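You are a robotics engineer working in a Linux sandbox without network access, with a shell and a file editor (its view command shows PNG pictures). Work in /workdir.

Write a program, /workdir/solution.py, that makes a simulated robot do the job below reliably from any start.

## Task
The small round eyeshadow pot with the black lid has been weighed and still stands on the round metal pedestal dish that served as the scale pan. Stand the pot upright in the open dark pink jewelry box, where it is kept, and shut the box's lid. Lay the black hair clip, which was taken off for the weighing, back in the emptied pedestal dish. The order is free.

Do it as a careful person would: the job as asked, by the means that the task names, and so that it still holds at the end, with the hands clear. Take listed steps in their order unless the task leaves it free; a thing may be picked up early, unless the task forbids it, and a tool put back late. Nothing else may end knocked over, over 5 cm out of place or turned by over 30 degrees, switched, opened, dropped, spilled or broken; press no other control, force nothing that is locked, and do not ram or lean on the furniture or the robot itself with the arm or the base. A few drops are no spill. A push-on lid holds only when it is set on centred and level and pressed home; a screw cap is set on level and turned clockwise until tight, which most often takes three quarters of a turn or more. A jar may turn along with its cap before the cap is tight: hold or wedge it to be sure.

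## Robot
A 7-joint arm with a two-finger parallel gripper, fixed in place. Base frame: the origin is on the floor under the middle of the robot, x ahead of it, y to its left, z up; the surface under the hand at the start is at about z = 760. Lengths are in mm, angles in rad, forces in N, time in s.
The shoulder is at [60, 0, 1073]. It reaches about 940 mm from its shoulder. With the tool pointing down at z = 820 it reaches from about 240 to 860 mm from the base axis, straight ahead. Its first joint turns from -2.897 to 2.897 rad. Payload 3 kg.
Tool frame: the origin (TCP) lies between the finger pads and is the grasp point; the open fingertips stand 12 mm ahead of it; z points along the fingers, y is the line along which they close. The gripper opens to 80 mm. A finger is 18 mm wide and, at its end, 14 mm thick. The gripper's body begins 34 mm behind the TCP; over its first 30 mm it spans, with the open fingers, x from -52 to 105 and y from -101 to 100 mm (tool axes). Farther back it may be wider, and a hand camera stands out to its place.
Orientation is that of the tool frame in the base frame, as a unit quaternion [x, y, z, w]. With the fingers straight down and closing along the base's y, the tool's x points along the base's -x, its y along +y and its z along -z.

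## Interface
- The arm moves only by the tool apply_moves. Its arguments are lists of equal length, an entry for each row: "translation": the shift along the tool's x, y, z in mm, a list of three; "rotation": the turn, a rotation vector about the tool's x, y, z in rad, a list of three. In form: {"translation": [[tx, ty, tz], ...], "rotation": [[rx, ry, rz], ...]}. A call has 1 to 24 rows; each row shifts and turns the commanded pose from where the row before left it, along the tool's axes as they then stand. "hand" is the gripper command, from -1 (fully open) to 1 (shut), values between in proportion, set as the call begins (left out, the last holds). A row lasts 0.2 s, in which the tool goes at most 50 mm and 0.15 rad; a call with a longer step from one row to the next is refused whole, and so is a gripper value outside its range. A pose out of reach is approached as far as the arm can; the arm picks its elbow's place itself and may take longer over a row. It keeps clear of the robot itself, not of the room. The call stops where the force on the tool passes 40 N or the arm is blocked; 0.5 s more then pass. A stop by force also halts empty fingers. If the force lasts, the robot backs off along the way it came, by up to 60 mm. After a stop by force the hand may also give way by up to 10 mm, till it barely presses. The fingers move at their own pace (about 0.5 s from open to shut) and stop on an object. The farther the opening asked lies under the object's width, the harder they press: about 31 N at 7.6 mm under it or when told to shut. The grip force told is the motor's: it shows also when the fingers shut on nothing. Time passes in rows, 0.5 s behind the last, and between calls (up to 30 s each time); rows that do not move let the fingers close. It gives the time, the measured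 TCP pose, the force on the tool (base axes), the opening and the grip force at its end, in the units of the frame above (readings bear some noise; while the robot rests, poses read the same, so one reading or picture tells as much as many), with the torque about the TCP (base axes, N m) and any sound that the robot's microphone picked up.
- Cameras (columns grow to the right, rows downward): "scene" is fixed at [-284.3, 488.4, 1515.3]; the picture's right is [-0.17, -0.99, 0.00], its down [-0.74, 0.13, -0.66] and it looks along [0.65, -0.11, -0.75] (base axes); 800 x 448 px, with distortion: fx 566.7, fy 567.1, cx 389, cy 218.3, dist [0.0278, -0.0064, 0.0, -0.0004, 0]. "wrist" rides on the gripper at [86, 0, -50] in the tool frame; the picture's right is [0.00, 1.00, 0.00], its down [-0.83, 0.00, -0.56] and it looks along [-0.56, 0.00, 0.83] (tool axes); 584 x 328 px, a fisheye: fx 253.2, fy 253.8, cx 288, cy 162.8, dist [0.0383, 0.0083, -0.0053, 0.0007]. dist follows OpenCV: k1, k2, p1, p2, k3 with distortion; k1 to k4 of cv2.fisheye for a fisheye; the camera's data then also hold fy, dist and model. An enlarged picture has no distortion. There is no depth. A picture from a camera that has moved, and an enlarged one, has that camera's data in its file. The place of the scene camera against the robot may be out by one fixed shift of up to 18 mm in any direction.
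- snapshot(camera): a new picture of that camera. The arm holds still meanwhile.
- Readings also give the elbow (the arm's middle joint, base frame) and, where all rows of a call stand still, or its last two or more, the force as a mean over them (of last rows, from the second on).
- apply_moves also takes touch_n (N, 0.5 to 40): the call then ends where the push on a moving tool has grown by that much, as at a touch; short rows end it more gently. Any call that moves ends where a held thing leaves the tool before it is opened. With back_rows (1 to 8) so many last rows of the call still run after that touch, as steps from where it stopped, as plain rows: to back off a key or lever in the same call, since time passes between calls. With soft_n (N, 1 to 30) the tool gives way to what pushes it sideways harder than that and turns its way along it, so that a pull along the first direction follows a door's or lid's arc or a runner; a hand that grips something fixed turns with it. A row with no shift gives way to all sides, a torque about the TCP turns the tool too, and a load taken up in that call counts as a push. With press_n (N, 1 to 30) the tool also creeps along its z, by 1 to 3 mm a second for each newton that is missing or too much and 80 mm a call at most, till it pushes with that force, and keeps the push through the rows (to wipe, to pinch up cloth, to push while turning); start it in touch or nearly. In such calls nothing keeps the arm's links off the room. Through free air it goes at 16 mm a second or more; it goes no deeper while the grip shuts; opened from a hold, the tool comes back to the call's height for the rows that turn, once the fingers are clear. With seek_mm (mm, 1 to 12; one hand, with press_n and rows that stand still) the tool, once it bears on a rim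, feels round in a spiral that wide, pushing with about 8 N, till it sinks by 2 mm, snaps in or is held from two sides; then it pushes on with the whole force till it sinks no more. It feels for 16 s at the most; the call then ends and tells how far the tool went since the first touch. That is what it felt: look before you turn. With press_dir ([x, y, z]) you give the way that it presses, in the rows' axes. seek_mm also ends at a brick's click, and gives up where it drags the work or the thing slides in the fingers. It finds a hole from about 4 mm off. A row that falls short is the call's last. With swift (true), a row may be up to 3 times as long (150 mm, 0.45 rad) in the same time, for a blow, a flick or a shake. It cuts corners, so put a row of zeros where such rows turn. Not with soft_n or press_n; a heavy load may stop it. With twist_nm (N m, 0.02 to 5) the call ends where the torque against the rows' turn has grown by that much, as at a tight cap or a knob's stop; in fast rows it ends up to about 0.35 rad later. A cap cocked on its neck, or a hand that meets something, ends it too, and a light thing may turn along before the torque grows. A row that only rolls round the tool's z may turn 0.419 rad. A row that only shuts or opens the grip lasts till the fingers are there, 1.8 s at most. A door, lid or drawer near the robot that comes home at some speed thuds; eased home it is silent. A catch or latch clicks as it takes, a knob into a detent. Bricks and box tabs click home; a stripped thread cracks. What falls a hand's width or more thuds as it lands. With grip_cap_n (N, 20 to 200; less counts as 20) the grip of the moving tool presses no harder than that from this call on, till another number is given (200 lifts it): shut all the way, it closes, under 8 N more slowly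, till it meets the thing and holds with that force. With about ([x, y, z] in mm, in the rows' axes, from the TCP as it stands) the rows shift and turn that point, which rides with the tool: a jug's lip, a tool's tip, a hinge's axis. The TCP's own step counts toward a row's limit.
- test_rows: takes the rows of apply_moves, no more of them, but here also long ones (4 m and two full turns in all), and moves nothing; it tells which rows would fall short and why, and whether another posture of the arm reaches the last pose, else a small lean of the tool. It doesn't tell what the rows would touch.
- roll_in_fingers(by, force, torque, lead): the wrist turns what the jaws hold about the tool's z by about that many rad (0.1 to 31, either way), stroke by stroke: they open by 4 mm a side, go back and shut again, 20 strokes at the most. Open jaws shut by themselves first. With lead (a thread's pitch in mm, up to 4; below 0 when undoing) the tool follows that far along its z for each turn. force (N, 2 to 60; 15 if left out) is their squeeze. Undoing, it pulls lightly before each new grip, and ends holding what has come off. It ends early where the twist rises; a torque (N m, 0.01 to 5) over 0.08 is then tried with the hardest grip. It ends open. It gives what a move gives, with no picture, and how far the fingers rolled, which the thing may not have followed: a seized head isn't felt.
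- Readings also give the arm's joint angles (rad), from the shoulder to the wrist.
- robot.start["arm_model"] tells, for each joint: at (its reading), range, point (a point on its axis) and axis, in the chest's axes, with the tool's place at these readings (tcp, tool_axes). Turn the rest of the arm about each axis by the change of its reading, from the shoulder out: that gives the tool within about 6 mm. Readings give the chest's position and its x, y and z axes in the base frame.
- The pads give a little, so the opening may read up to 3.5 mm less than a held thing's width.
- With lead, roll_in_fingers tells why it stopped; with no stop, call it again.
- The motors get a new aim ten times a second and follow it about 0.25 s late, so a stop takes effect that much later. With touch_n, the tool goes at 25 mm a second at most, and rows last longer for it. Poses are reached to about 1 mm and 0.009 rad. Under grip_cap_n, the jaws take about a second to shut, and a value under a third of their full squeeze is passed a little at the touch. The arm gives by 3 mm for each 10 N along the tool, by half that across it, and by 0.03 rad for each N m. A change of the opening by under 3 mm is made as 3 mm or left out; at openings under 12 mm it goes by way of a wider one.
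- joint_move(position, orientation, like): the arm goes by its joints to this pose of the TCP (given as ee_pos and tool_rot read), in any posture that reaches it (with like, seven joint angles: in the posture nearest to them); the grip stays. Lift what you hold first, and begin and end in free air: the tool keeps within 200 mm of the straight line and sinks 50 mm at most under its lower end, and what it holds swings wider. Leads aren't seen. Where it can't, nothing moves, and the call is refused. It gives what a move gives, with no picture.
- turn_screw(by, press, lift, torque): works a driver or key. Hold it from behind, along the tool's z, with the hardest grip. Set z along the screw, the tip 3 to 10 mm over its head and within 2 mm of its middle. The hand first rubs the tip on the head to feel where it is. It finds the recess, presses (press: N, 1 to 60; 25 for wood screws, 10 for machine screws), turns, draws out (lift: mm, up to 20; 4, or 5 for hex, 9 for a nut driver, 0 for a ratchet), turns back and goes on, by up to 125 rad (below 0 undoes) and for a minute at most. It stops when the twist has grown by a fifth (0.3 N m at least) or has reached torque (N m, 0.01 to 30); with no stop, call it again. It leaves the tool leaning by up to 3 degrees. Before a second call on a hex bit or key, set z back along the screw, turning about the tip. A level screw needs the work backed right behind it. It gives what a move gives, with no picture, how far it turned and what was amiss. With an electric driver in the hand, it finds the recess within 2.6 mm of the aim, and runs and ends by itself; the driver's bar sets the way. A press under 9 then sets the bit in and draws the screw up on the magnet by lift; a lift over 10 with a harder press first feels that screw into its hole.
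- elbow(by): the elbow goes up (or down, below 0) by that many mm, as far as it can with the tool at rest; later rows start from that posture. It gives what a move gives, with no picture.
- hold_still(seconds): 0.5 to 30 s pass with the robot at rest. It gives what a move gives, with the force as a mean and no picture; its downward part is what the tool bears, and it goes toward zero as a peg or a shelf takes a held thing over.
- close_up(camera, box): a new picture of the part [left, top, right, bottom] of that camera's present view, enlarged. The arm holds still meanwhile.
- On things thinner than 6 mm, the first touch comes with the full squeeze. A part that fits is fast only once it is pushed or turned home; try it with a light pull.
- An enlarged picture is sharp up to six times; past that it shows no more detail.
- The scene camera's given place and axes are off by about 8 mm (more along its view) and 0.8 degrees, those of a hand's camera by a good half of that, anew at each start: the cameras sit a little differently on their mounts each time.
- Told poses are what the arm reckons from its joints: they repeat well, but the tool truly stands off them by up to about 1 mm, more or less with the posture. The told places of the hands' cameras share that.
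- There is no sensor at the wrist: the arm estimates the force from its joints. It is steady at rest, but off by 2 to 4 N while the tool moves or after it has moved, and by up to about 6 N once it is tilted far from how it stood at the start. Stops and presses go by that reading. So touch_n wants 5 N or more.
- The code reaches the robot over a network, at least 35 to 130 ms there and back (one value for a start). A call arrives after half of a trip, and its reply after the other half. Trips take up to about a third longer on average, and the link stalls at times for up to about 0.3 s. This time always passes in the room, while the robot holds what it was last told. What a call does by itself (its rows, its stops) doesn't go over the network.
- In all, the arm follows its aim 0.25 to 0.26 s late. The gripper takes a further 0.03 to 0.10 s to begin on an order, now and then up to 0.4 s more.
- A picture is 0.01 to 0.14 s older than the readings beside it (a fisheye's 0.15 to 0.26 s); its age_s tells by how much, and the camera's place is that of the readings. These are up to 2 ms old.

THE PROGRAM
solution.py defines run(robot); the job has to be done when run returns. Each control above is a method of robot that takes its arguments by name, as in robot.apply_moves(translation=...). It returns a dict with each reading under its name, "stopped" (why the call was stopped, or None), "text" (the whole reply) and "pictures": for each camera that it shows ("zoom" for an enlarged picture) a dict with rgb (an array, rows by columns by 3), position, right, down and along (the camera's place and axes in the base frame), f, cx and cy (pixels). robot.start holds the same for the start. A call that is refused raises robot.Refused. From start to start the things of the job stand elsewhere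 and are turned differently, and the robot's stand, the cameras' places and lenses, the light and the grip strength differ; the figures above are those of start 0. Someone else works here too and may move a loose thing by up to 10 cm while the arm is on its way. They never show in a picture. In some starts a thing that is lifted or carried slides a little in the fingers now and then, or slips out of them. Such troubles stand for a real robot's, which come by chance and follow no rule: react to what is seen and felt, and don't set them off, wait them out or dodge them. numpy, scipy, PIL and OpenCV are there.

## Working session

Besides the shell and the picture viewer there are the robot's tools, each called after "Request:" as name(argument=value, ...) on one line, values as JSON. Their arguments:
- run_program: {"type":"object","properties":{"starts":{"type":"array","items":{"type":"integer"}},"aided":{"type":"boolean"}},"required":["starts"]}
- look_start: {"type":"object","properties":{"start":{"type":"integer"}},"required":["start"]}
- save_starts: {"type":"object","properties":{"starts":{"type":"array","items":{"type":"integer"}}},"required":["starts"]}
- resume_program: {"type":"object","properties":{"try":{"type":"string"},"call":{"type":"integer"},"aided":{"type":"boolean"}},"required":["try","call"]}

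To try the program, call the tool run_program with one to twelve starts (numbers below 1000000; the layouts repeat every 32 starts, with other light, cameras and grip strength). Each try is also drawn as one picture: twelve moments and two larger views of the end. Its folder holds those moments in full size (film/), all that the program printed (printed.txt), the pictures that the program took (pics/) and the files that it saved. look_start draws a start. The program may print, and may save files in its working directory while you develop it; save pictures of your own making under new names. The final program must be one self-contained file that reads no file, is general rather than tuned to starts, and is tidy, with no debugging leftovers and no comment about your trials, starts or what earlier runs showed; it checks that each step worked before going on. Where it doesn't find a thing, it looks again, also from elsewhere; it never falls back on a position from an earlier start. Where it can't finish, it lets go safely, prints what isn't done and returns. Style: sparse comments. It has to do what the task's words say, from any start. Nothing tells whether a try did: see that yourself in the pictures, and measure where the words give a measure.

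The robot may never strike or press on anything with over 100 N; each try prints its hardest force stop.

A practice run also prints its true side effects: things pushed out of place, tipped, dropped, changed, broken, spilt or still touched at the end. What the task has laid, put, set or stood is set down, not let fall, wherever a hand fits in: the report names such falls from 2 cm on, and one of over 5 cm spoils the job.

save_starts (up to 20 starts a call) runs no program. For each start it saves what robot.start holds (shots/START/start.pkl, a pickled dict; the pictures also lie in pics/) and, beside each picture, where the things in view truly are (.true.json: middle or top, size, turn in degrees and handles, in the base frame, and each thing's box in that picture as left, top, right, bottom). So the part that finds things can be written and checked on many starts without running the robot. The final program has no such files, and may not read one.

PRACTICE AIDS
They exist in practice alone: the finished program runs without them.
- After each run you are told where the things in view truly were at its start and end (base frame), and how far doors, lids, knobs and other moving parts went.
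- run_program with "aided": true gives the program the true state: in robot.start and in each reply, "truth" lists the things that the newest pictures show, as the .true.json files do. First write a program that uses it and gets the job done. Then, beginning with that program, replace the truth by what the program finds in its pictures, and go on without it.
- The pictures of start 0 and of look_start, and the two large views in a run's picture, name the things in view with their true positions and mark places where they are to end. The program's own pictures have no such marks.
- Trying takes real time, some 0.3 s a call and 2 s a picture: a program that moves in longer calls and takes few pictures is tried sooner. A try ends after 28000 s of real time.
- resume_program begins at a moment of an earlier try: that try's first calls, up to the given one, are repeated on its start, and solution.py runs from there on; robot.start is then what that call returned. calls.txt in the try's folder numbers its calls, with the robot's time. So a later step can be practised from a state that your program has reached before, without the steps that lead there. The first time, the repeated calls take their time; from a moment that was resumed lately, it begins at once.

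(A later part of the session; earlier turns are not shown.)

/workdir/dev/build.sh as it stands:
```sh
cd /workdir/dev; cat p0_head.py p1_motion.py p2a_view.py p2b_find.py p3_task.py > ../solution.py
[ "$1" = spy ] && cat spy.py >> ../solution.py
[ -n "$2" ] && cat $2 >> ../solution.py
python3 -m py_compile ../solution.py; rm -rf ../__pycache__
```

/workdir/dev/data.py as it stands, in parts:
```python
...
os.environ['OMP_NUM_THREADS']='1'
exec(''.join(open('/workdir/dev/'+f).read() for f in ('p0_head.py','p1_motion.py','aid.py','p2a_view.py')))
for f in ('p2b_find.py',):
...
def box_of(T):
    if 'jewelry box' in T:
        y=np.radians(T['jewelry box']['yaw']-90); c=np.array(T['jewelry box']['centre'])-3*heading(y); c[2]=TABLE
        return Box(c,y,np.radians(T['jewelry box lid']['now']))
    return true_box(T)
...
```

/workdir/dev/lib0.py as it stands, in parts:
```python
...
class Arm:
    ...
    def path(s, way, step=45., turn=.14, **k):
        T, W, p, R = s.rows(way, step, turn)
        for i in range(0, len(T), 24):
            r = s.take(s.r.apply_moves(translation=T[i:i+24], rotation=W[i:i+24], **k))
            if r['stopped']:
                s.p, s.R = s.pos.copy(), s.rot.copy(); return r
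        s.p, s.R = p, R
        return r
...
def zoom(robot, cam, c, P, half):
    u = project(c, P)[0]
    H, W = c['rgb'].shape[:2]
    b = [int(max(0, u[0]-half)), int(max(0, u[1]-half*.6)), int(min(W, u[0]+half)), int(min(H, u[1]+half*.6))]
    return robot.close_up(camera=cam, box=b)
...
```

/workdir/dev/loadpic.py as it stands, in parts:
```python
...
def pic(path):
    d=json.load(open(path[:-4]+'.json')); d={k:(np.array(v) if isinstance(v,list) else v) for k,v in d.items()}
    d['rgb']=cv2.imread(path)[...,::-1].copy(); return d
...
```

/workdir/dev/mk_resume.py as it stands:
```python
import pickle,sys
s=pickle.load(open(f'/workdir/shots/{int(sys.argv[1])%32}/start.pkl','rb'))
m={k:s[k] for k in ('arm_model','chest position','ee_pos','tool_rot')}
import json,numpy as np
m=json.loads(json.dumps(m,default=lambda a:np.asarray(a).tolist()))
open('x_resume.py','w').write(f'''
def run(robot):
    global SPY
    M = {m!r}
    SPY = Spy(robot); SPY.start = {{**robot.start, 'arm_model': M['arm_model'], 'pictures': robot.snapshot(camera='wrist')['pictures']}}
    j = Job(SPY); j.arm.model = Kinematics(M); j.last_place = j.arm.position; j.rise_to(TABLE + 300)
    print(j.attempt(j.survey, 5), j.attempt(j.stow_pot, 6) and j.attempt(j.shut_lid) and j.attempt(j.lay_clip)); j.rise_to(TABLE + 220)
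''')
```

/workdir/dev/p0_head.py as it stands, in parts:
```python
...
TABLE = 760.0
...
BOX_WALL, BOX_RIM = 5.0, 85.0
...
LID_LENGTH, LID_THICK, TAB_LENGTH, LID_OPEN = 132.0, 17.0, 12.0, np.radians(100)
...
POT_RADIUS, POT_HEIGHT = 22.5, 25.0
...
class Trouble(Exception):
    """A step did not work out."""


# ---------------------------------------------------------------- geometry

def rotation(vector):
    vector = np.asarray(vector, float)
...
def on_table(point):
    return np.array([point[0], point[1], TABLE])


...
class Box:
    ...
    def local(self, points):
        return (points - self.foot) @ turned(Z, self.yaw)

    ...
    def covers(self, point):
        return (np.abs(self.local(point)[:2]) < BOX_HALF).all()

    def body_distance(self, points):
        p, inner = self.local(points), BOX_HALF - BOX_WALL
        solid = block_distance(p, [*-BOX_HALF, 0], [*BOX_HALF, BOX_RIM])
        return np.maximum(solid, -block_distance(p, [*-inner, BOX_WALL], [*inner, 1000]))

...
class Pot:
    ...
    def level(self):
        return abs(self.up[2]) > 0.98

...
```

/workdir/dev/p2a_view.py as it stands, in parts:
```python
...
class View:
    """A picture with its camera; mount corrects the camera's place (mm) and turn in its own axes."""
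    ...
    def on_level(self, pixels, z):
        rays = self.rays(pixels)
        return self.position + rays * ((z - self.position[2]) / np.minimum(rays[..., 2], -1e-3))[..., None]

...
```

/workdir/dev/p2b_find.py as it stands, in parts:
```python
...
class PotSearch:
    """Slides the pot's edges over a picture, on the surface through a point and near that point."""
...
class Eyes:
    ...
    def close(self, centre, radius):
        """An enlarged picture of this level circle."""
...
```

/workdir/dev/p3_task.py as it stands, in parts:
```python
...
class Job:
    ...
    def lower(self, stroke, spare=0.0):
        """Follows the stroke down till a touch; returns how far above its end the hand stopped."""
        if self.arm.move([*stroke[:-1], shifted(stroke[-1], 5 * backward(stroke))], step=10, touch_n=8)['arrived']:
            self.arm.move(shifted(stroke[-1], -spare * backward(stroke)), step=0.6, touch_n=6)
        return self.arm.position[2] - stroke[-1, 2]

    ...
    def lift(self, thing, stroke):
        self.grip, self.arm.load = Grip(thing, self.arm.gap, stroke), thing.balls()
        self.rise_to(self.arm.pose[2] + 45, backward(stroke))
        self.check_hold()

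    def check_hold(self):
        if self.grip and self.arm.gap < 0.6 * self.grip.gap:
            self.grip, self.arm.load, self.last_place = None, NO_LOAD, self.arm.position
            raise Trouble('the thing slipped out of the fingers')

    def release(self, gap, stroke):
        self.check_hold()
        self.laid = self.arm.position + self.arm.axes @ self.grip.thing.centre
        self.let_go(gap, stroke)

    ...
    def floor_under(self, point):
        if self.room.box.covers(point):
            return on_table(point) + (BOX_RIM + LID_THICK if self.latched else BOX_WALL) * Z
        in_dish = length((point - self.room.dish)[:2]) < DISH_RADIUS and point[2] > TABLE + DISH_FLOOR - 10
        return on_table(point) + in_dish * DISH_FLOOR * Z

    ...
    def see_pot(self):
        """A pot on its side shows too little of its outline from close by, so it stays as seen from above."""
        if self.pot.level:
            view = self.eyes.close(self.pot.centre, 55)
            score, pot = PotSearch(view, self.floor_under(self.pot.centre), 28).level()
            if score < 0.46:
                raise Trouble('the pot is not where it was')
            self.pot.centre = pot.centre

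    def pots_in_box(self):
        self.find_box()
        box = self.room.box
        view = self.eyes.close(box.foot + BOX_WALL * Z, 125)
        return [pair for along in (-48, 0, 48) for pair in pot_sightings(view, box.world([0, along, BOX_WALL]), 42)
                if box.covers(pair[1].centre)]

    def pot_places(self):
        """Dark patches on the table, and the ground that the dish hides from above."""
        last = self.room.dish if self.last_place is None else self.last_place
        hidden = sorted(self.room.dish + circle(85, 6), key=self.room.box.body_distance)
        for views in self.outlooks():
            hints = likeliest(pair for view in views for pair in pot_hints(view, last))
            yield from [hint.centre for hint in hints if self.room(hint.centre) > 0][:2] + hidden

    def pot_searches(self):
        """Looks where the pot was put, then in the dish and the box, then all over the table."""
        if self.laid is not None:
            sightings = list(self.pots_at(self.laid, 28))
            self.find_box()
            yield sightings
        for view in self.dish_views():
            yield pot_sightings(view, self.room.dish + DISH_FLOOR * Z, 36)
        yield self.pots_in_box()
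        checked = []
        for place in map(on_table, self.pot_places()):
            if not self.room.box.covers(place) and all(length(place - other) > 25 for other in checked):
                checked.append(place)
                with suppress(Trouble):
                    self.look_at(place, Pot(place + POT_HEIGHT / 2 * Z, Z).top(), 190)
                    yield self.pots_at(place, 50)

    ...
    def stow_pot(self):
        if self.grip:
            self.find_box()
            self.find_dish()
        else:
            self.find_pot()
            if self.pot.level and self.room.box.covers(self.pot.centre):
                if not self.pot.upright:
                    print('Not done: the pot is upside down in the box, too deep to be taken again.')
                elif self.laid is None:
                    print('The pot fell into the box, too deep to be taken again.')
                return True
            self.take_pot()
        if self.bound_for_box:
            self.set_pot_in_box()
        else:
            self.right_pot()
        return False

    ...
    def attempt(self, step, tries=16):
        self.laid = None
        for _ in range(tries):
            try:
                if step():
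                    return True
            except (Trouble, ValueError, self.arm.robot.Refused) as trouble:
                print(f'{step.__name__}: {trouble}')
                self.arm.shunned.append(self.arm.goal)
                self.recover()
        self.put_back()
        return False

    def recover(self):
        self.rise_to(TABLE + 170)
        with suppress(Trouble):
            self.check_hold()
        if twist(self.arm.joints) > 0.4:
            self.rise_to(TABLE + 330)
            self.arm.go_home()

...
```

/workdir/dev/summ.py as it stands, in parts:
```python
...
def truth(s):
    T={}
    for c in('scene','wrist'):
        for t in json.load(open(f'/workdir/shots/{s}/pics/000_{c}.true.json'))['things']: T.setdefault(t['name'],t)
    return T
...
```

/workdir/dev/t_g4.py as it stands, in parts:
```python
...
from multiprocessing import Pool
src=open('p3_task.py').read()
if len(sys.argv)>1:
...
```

```bash
cd /workdir/dev; cp p3_task.py bak8_p3.py; cp p0_head.py bak8_p0.py; python3 - <<'E'
s=open('p3_task.py').read()
def rep(a,b):
    global s
    assert s.count(a)==1,(a,s.count(a))
    s=s.replace(a,b)
rep("""            return on_table(point) + (BOX_RIM + LID_THICK if self.latched else BOX_WALL) * Z
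""","""            return on_table(point) + BOX_WALL * Z
""")
rep("""            score, pot = PotSearch(view, self.floor_under(self.pot.centre), 28).level()
""","""            score, pot = PotSearch(view, self.pot.centre - POT_HEIGHT / 2 * Z, 28).level()
""")
rep("""    def pot_places(self):
""","""    def pots_on_rim(self):
        \"\"\"A pot that slipped out just above the box may balance on a wall.\"\"\"
        box = self.room.box
        view = self.eyes.close(box.foot + (BOX_RIM + POT_HEIGHT) * Z, 135)
        score, pot = PotSearch(view, box.foot + BOX_RIM * Z, 115).level()
        if score > 0.55 and box.body_distance(pot.centre - POT_HEIGHT / 2 * Z) < 9:
            yield 1 - score, pot

    def pot_places(self):
""")
rep("""        yield self.pots_in_box()
""","""        yield self.pots_in_box()
        yield self.pots_on_rim()
""")
rep("""            if self.pot.level and self.room.box.covers(self.pot.centre):
""","""            if self.pot.level and self.room.box.covers(self.pot.centre) and self.pot.centre[2] < TABLE + BOX_RIM:
""")
for t in ('box','dish','pot','clip'):
    rep(f"raise Trouble('the {t} is not in sight')",f"raise Lost('the {t} is not in sight')")
rep("""        self.laid = None
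        for _ in range(tries):
            try:
                if step():
                    return True
            except (Trouble, ValueError, self.arm.robot.Refused) as trouble:
                print(f'{step.__name__}: {trouble}')
                self.arm.shunned.append(self.arm.goal)
                self.recover()
""","""        self.laid, searches = None, 0
        for _ in range(tries):
            try:
                if step():
                    return True
            except (Trouble, ValueError, self.arm.robot.Refused) as trouble:
                print(f'{step.__name__}: {trouble}')
                self.arm.shunned.append(self.arm.goal)
                self.recover()
                searches += isinstance(trouble, Lost)
                if searches == 5:
                    break
""")
open('p3_task.py','w').write(s)
s=open('p0_head.py').read()
rep('''    """A step did not work out."""
''','''    """A step did not work out."""


class Lost(Trouble):
    """A thing was looked for everywhere in vain."""
''')
open('p0_head.py','w').write(s)
E
cat loadpic.py; cat spy.py
python3 - <<'E'
import os; os.chdir('/workdir/dev')
import sys; sys.path.insert(0,'.')
from loadpic import *
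b=box_of(truth(20)); print(b, b.local(np.array([588,459,855.])))
for f in sorted(glob.glob('/workdir/runs/066_start340/pics/*wrist.png'))[:14]:
    v=View(pic(f)); sc,p=PotSearch(v,b.foot+BOX_RIM*Z,115).level(); print(f[-14:],round(sc,2),p.centre.round(),p.up, b.body_distance(p.centre-12.5*Z).round(1))
E
```

```text
from data import *
import json
def pic(path):
    d=json.load(open(path[:-4]+'.json')); d={k:(np.array(v) if isinstance(v,list) else v) for k,v in d.items()}
    d['rgb']=cv2.imread(path)[...,::-1].copy(); return d
def hand_pic(path,gap=80):
    p=pic(path); return View(p)


# ======== development hooks
import pickle, time
class Spy:
    def __init__(s, robot):
        s._r = robot; s.start = robot.start; s.Refused = robot.Refused; s.T = {}; s.n = 0; s.t = 0; s.see(robot.start)
    def see(s, r):
        s.t = r.get('t', s.t)
        if 'joint angles' in r:
            with open('joints.txt', 'a') as f: print(s.n, r['joint angles'], r['ee_pos'], r['tool_rot'], r.get('elbow'), r['finger_gap'], file=f)
        for t in r.get('truth', []):
            o = s.T.get(t['name'])
            if t['name'] == 'hair clip':
                arm = [x for x in r['truth'] if x['name'] == 'black hair clip arm']
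                ref = arm[0] if arm else o
                if ref is None or length(np.subtract(t['centre'], ref['centre'])) > (30 if arm else 110): continue
            s.T[t['name']] = t
        for l in r['text'].split('\n'):
            if l.startswith(('heard', 'out of')) or (l.startswith('stopped') and 'touch' not in l): LOG(f'call {s.n}', l[:110])
    def __getattr__(s, k):
        def f(**a):
            r = getattr(s._r, k)(**a); s.n += 1; s.see(r); return r
        return f
def LOG(*a):
    with open('log.txt', 'a') as f: print(*a, file=f)
def traced(cls, name, show):
    old = getattr(cls, name)
    def new(self, *a, **k):
        try: r = old(self, *a, **k)
        except Trouble as e:
            LOG(f'[{SPY.n} t{SPY.t:.0f}] {name} TROUBLE {e}'); raise
        with np.printoptions(precision=1, suppress=True, linewidth=200): LOG(f'[{SPY.n} t{SPY.t:.0f}] {name}', show(self, r))
        return r
    new.__name__ = name; setattr(cls, name, new)
def boxs(j, r): b = j.room.box; return b and f'{r} {b.foot[:2]} {np.degrees(b.yaw):.1f} lid {np.degrees(b.lid):.0f}'
for n in ('box_from', 'check_box'): traced(Job, n, boxs)
traced(Job, 'see_dish', lambda j, r: f'{j.room.dish[:2]} {len(r[1])}')
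traced(Job, 'survey', lambda j, r: f'{j.room.dish[:2]} {j.eyes.mount[:3]} {np.degrees(j.eyes.mount[3:])}')
for n in ('see_pot', 'find_pot'): traced(Job, n, lambda j, r: j.pot)
traced(Job, 'see_clip', lambda j, r: f'{j.clip.centre} {np.degrees(j.clip.yaw):.0f}')
traced(Job, 'lower', lambda j, r: f'short {r:.1f} at {j.arm.position} {np.degrees(j.arm.pose[3:])} gap {j.arm.gap} f {j.arm.reply["ft_force"]}')
traced(Job, 'close_on', lambda j, r: f'{j.arm.gap} z {j.arm.position[2]}')
for n in ('stow_pot', 'shut_lid', 'lay_clip'): traced(Job, n, lambda j, r: r)
_hv = Eyes.hand_view
def hand_view(self, picture):
    pickle.dump(dict(pics=[picture], T=dict(SPY.T), pos=self.arm.position, axes=self.arm.axes, gap=self.arm.gap, load=self.arm.load, mount=self.mount, joints=self.arm.joints), open(f'w{SPY.n:03d}.pkl', 'wb'))
    return _hv(self, picture)
Eyes.hand_view = hand_view
_run = run
def run(robot):
    global SPY
    SPY = Spy(robot); t = time.process_time(); _run(SPY); LOG('cpu', time.process_time() - t, 'calls', SPY.n)
Box(foot=array([585., 562., 760.]), yaw=np.float64(-0.3665191429188092), lid=np.float64(1.7453292519943295)) [ 39.71264008 -95.08368008  95.        ]
/000_wrist.png 0.39 [494. 496. 858.] [0. 0. 1.] 0.0
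/002_wrist.png 0.48 [510. 491. 858.] [0. 0. 1.] 0.0
/004_wrist.png 0.34 [565. 451. 858.] [0. 0. 1.] 16.0
/006_wrist.png 0.37 [560. 620. 858.] [0. 0. 1.] 16.2
/019_wrist.png 0.39 [573. 616. 858.] [0. 0. 1.] 29.3
/044_wrist.png 0.93 [592. 460. 858.] [0. 0. 1.] 0.0
/047_wrist.png 0.88 [593. 460. 858.] [0. 0. 1.] 0.0
/068_wrist.png 0.39 [515. 483. 858.] [0. 0. 1.] 4.2
/075_wrist.png 0.59 [591. 465. 858.] [0. 0. 1.] 1.6
/080_wrist.png 0.61 [587. 454. 858.] [0. 0. 1.] 5.3
/085_wrist.png 0.54 [585. 452. 858.] [0. 0. 1.] 8.1
/088_wrist.png 0.65 [593. 463. 858.] [-0. -0. -1.] 0.3
/094_wrist.png 0.0 [470. 447. 858.] [0. 0. 1.] 53.8
/098_wrist.png 0.33 [495. 658. 858.] [0. 0. 1.] 53.1
```

```bash
cd /workdir/dev; sed -i 's/if score > 0.55 and box.body_distance/if score > 0.62 and box.body_distance/' p3_task.py; cat > t_rim.py <<'E'
from loadpic import *
from multiprocessing import Pool
def one(r):
    n=int(r.split('start')[1]); b=box_of(truth(n%32)); out=[]
    for f in sorted(glob.glob(r+'/pics/*zoom.png'))[:14]+sorted(glob.glob(r+'/pics/*wrist.png'))[3:8]:
        v=View(pic(f))
        if np.abs(b.local(v.on_level(v.size/2,TABLE+60))[:2]).max()<130 and v.position[2]>1050:
            sc,p=PotSearch(v,b.foot+BOX_RIM*Z,115).level(); out.append(round(sc,2))
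    return n,out
with Pool(4) as P:
    for x in P.map(one,sorted(glob.glob('/workdir/runs/0[56]6_start*'))): print(x)
E
python3 t_rim.py; python3 mk_resume.py 340; bash build.sh spy x_resume.py
```

```text
(324, [np.float32(0.37), np.float32(0.38), np.float32(0.44), np.float32(0.42)])
(325, [np.float32(0.43), np.float32(0.42), np.float32(0.53), np.float32(0.48)])
(326, [np.float32(0.43), np.float32(0.38), np.float32(0.45), np.float32(0.48)])
(327, [np.float32(0.38), np.float32(0.34), np.float32(0.51), np.float32(0.45)])
(328, [np.float32(0.41), np.float32(0.44), np.float32(0.55), np.float32(0.58)])
(329, [np.float32(0.43)])
(330, [np.float32(0.44), np.float32(0.33), np.float32(0.57), np.float32(0.6)])
(331, [np.float32(0.38), np.float32(0.38), np.float32(0.42), np.float32(0.47)])
(332, [np.float32(0.47), np.float32(0.45)])
(333, [np.float32(0.41), np.float32(0.44), np.float32(0.46), np.float32(0.47)])
(334, [np.float32(0.4), np.float32(0.38), np.float32(0.44), np.float32(0.48)])
(335, [])
(336, [np.float32(0.43), np.float32(0.49), np.float32(0.59), np.float32(0.57)])
(337, [np.float32(0.39), np.float32(0.4), np.float32(0.44), np.float32(0.43)])
(338, [np.float32(0.39), np.float32(0.39), np.float32(0.48), np.float32(0.47)])
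(339, [np.float32(0.37), np.float32(0.34), np.float32(0.68), np.float32(0.62)])
(340, [np.float32(0.6), np.float32(0.37), np.float32(0.39), np.float32(0.93), np.float32(0.88)])
(341, [np.float32(0.36), np.float32(0.4), np.float32(0.51), np.float32(0.52)])
(342, [np.float32(0.56), np.float32(0.4), np.float32(0.39), np.float32(0.45), np.float32(0.48)])
(343, [np.float32(0.36), np.float32(0.39), np.float32(0.44)])
(344, [np.float32(0.38)])
(345, [np.float32(0.39), np.float32(0.39), np.float32(0.51), np.float32(0.46)])
(346, [np.float32(0.35), np.float32(0.37), np.float32(0.51), np.float32(0.51)])
(347, [np.float32(0.33), np.float32(0.35)])
```

Request:
resume_program(try="066_start340", call=28)

```text
start 340: the program ran to its end; ended at 277 s after 104 calls; force stops 0; side effects: none; picture: runs/067_start340/film.png
truly, at the start (base frame, mm): eyeshadow pot middle [590.0, 48.0, 844.0], turned -90.0 degrees; case top [585.0, 562.0, 765.0], turned 68.0 degrees; jewelry box lid middle [505.0, 594.0, 910.0], turned to 100.0 degrees (shut 0.0, open 100.0); hair clip middle [515.0, 311.0, 764.0], turned -23.0 degrees; clip stand top [590.0, 48.0, 834.0], turned -90.0 degrees
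truly, at the end (base frame, mm): jewelry box lid middle [584.0, 564.0, 854.0], turned to -0.0 degrees (shut 0.0, open 100.0); hair clip middle [592.0, 46.0, 838.0], turned -23.0 degrees; clip stand top [590.0, 48.0, 834.0], turned -90.0 degrees; black hair clip arm middle [592.0, 46.0, 840.0], turned to -0.0 degrees (shut 0.0, open 24.0); pedestal dish middle [590.0, 48.0, 807.0], turned -90.0 degrees; mirror head middle [928.0, -66.0, 1088.0], turned to -0.0 degrees (shut 0.0, open 180.0); bangle middle [810.0, 178.0, 765.0], turned -90.0 degrees; mirror light knob middle [862.0, -71.0, 790.0], turned to 0.0 degrees (shut 0.0, open 120.0); paper tissue middle [817.0, -167.0, 762.0], its own corners [[759.0, -102.0, 762.0], [731.0, -191.0, 760.0], [874.0, -236.0, 760.0], [902.0, -140.0, 760.0]], 100% lying open; makeup mirror middle [928.0, -66.0, 929.0], turned -90.0 degrees; swatch card middle [715.0, -260.0, 760.0], turned -84.0 degrees
truly, parts that move: jewelry box lid turns from 0 (shut) to 100 (open) degrees: 100 at the start, -0 to 100 on the way, -0 at the end; black hair clip arm turns from 0 (shut) to 24 (open) degrees: -0 at the start, -0 to -0 on the way, -0 at the end; mirror head turns from 0 (shut) to 180 (open) degrees: -0 at the start, -0 to -0 on the way, -0 at the end; mirror light knob turns from 0 (shut) to 120 (open) degrees: 0 at the start, 0 to 0 on the way, 0 at the end
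lay_clip: the thing slipped out of the fingers
True True
```

```bash
cd /workdir/dev; sed -i 's/if score > 0.62 and box.body_distance/if score > 0.7 and box.body_distance/' p3_task.py; grep -vE "box_from|see_dish" ../runs/067_start340/log.txt | cut -c1-170 | head -40; bash build.sh; awk 'length>118' ../solution.py; python3 -m pyflakes ../solution.py 2>&1 | head; md5sum ../solution.py; grep -n latched ../solution.py
```

```text
[17 t93] survey [590.8  48.1] [ 1.7 -3.  -1.1] [0.  0.1 0.1]
[25 t109] find_pot Pot(centre=array([589.3, 460.2, 857.5]), up=array([0., 0., 1.]))
[28 t120] see_pot Pot(centre=array([589.3, 460.2, 857.5]), up=array([0., 0., 1.]))
[30 t127] lower short 0.6 at [589.3 461.1 871.6] [ 40.    9.  -10.7] gap 59.0 f [0.3, 1.6, 2.0]
[31 t128] close_on 43.9 z 871.6
[34 t136] check_box None [586.1 563.4] -21.2 lid 100
[36 t145] lower short 3.2 at [597.6 595.  808.5] [160.5  18.3   8.2] gap 43.9 f [0.7, 2.6, -0.6]
[39 t150] stow_pot False
[42 t155] find_pot Pot(centre=array([602.6, 600.4, 777.5]), up=array([0., 0., 1.]))
[42 t155] stow_pot True
[47 t163] check_box None [584.8 564.8] -20.1 lid 100
[50 t175] shut_lid False
[55 t181] check_box None [585.3 564.4] -20.3 lid 2
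call 57 stopped in row 10: the force on the tool changed by as much as was asked; the commanded pose now lies on the r
[57 t187] lower short 5.0 at [617.2 515.3 879. ] [39.9 -0.2 -0.1] gap 0.0 f [-1.1, -0.4, 4.9]
call 60 heard: click
[62 t194] shut_lid True
[66 t198] see_clip TROUBLE the clip is not where it was
[68 t202] see_clip [516.8 311.4 763.5] 158
[71 t208] see_clip [516.7 311.5 763.5] 157
call 73 stopped in row 13: the force on the tool changed by as much as was asked; the commanded pose now lies on the r
[73 t216] lower short 0.7 at [517.3 311.9 772.7] [-22.8   0.1  -0. ] gap 36.0 f [0.4, 0.9, 1.7]
[74 t218] close_on 9.9 z 772.7
call 75 stopped in row 5: the held thing left the tool; the commanded pose is now the measured one
[76 t220] lay_clip TROUBLE the thing slipped out of the fingers
[85 t235] see_clip [515.9 313.  763.5] 157
[88 t241] see_clip [514.6 313.  763.5] 157
call 90 stopped in row 13: the force on the tool changed by as much as was asked; the commanded pose now lies on the r
[90 t249] lower short 0.8 at [514.5 313.5 772.8] [157.7   0.2  -0. ] gap 36.0 f [0.5, 1.2, 2.6]
[91 t251] close_on 10.0 z 772.8
call 96 stopped in row 10: the force on the tool changed by as much as was asked; the commanded pose now lies on the r
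[96 t262] lower short 1.2 at [591.7  46.5 848. ] [157.2   0.1   0.1] gap 10.0 f [-0.5, 1.3, 3.4]
[98 t265] lay_clip False
[103 t277] lay_clip True
python3.13: No module named pyflakes
547c51aa1d0975f1b20ed3c1823ae76f  ../solution.py
1163:        self.bound_for_box = self.latched = False
1403:                              if self.latched and self.room.box.covers(pair[1].centre)]
1514:        self.latched = 'click' in reply['text']
1515:        if not self.latched:
1517:            self.latched = abs(self.lower(stroke[1:], 4)) < 2.2
1519:        return self.latched
```

View /workdir/runs/067_start340/film.png

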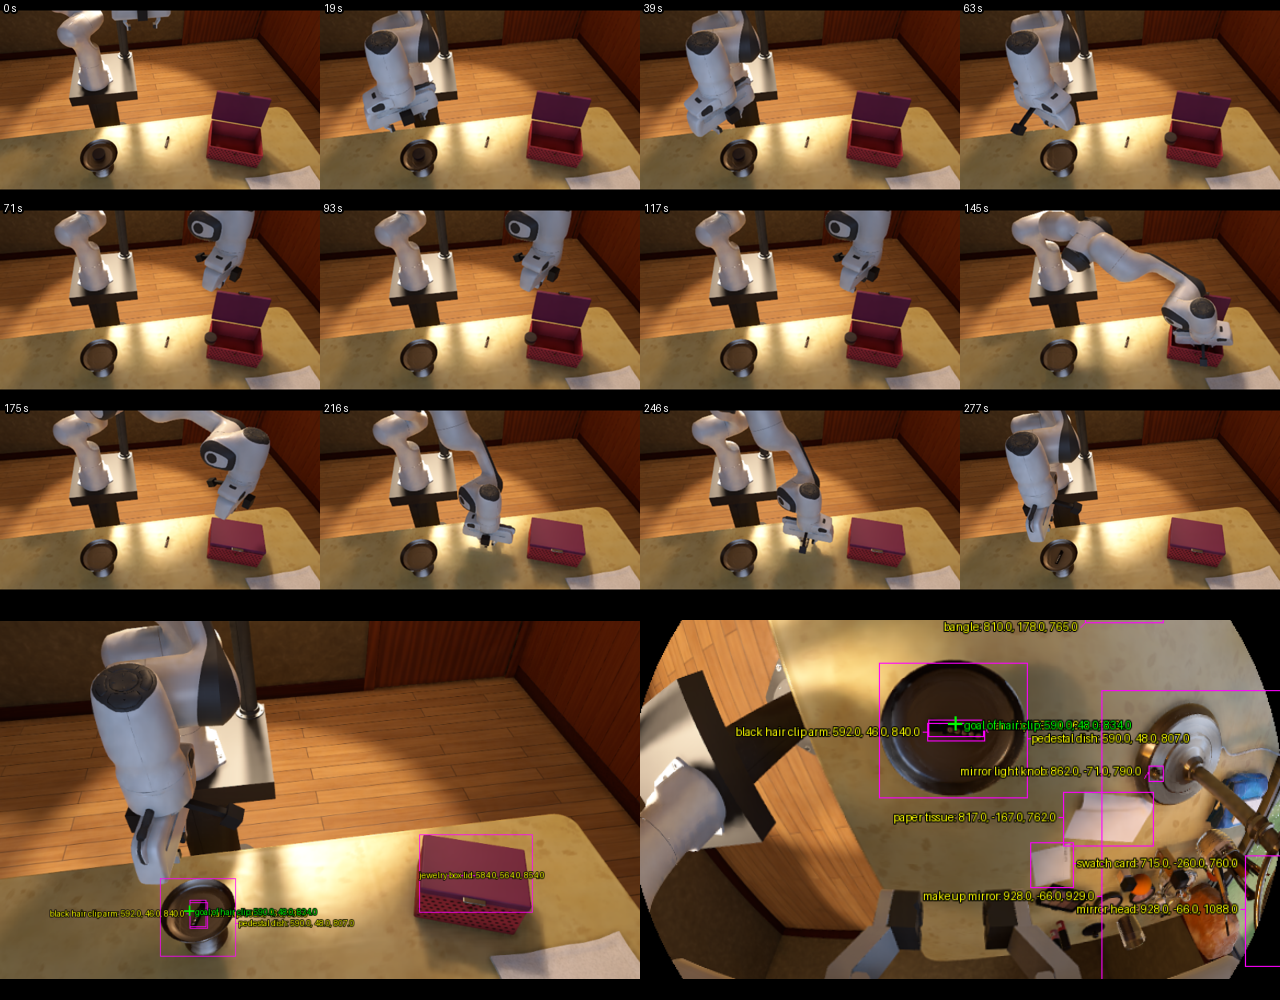

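```bash
cd /workdir/dev; cat > x_say.py <<'E'

def run(robot):
    print(robot.start['text'][:700])
E
bash build.sh no x_say.py
```

```text
(no output)
```

Request:
resume_program(try="066_start342", call=29)

```text
start 342: the program ran to its end; ended at 56 s after 0 calls; force stops 0; side effects: cream pot was dropped, not set down; eyeshadow pot was let fall 10 cm into its place; picture: runs/068_start342/film.png
truly, at the start (base frame, mm): eyeshadow pot middle [547.0, 40.0, 844.0], turned -90.0 degrees; case top [496.0, 539.0, 765.0], turned -94.0 degrees; jewelry box lid middle [582.0, 533.0, 910.0], turned to 100.0 degrees (shut 0.0, open 100.0); hair clip middle [437.0, 389.0, 764.0], turned -101.0 degrees; clip stand top [547.0, 40.0, 834.0], turned -90.0 degrees; eyeshadow pot lid middle [547.0, 40.0, 854.0], turned -90.0 degrees; pedestal dish middle [547.0, 40.0, 807.0], turned -90.0 degrees
truly, at the end (base frame, mm): eyeshadow pot middle [492.0, 577.0, 775.0], turned 172.0 degrees; case top [496.0, 539.0, 765.0], turned -94.0 degrees; jewelry box lid middle [582.0, 533.0, 910.0], turned to 100.0 degrees (shut 0.0, open 100.0); hair clip middle [437.0, 389.0, 764.0], turned -101.0 degrees; clip stand top [547.0, 40.0, 834.0], turned -90.0 degrees; eyeshadow pot lid middle [492.0, 577.0, 785.0], turned 172.0 degrees; jewelry box middle [493.0, 539.0, 802.0], turned -94.0 degrees; black hair clip arm middle [437.0, 389.0, 766.0], turned to -0.0 degrees (shut 0.0, open 24.0); face cloth middle [842.0, 648.0, 763.0], its own corners [[699.0, 775.0, 764.0], [713.0, 515.0, 763.0], [976.0, 527.0, 763.0], [962.0, 786.0, 765.0]], 100% lying open
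truly, parts that move: jewelry box lid turns from 0 (shut) to 100 (open) degrees: 100 at the start, 100 to 100 on the way, 100 at the end; black hair clip arm turns from 0 (shut) to 24 (open) degrees: -0 at the start, -0 to -0 on the way, -0 at the end; mirror head turns from 0 (shut) to 180 (open) degrees: -0 at the start, -0 to -0 on the way, -0 at the end
t: 55.6
ee_pos: [497.7, 577.3, 906.9]
tool_rot: [0.03, 0.987, 0.158, 0.006]
ft_force: [-1.3, -1.5, -0.1]
ft_torque: [0.31, -0.28, -0.01]
finger_gap: 0.0
finger_force: 17.7
joint angles: [0.906, 0.613, -0.002, 1.7, 0.325, 0.59, 0.716]
elbow: [214.0, 195.8, 1283.9]
joints allow a turn about the tool's z of: [1.571, -5.061]
chest position: [-0.1, 0.0, 1073.0]
chest axes: [[1.0, 0.0, 0.0], [0.0, 1.0, 0.0], [0.0, 0.0, 1.0]]
stopped in row 1: the held thing left the tool; the commanded pose is now the measured one
```

```bash
cd /workdir/dev; python3 - <<'E'
s=open('p3_task.py').read()
def rep(a,b):
    global s
    assert s.count(a)==1,(a,s.count(a))
    s=s.replace(a,b)
rep("""    def check_hold(self):
""","""    def set_down(self, stroke, low, high, spare=0.0):
        \"\"\"Lowers the held thing; it has to come to rest between low and high over the stroke's end.\"\"\"
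        self.check_hold()
        short = self.lower(stroke, spare)
        self.check_hold()
        if not low < short < high:
            raise Trouble('the thing did not come to rest where it should')

    def check_hold(self):
""")
rep("""    def release(self, gap, stroke):
        self.check_hold()
""","""    def release(self, gap, stroke):
""")
rep("""        self.check_hold()
        if not -8 < self.lower(stroke, 9) < 12:
            raise Trouble("the pot did not meet the dish's floor")
""","""        self.set_down(stroke, -8, 12, spare=9)
""")
rep("""        self.check_hold()
        if self.lower(stroke) > 9:
            raise Trouble('the hand met something on its way into the box')
""","""        self.set_down(stroke, -9, 9)
""")
rep("""        self.check_hold()
        if not -3.5 < self.lower(stroke, 4) < 10:
            raise Trouble("the clip did not meet the dish's floor")
""","""        self.set_down(stroke, -3.5, 10, spare=4)
""")
open('p3_task.py','w').write(s)
E
bash build.sh; awk 'length>118' ../solution.py; md5sum ../solution.py; grep -c "def run" ../solution.py; tail -12 ../solution.py
```

```text
aee141db230eda7790ba19977ba3f8ff  ../solution.py
1

def run(robot):
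    job = Job(robot)
    found = job.attempt(job.survey, 5)
    stowed = found and job.attempt(job.stow_pot)
    shut = stowed and job.attempt(job.shut_lid)
    laid = stowed and job.attempt(job.lay_clip)
    job.rise_to(TABLE + 220)
    for done, what in ((stowed, 'the pot is not in the box'), (shut, "the box's lid is not shut"),
                       (laid, 'the clip is not in the dish')):
        if not done:
            print(f'Not done: {what}.')
```

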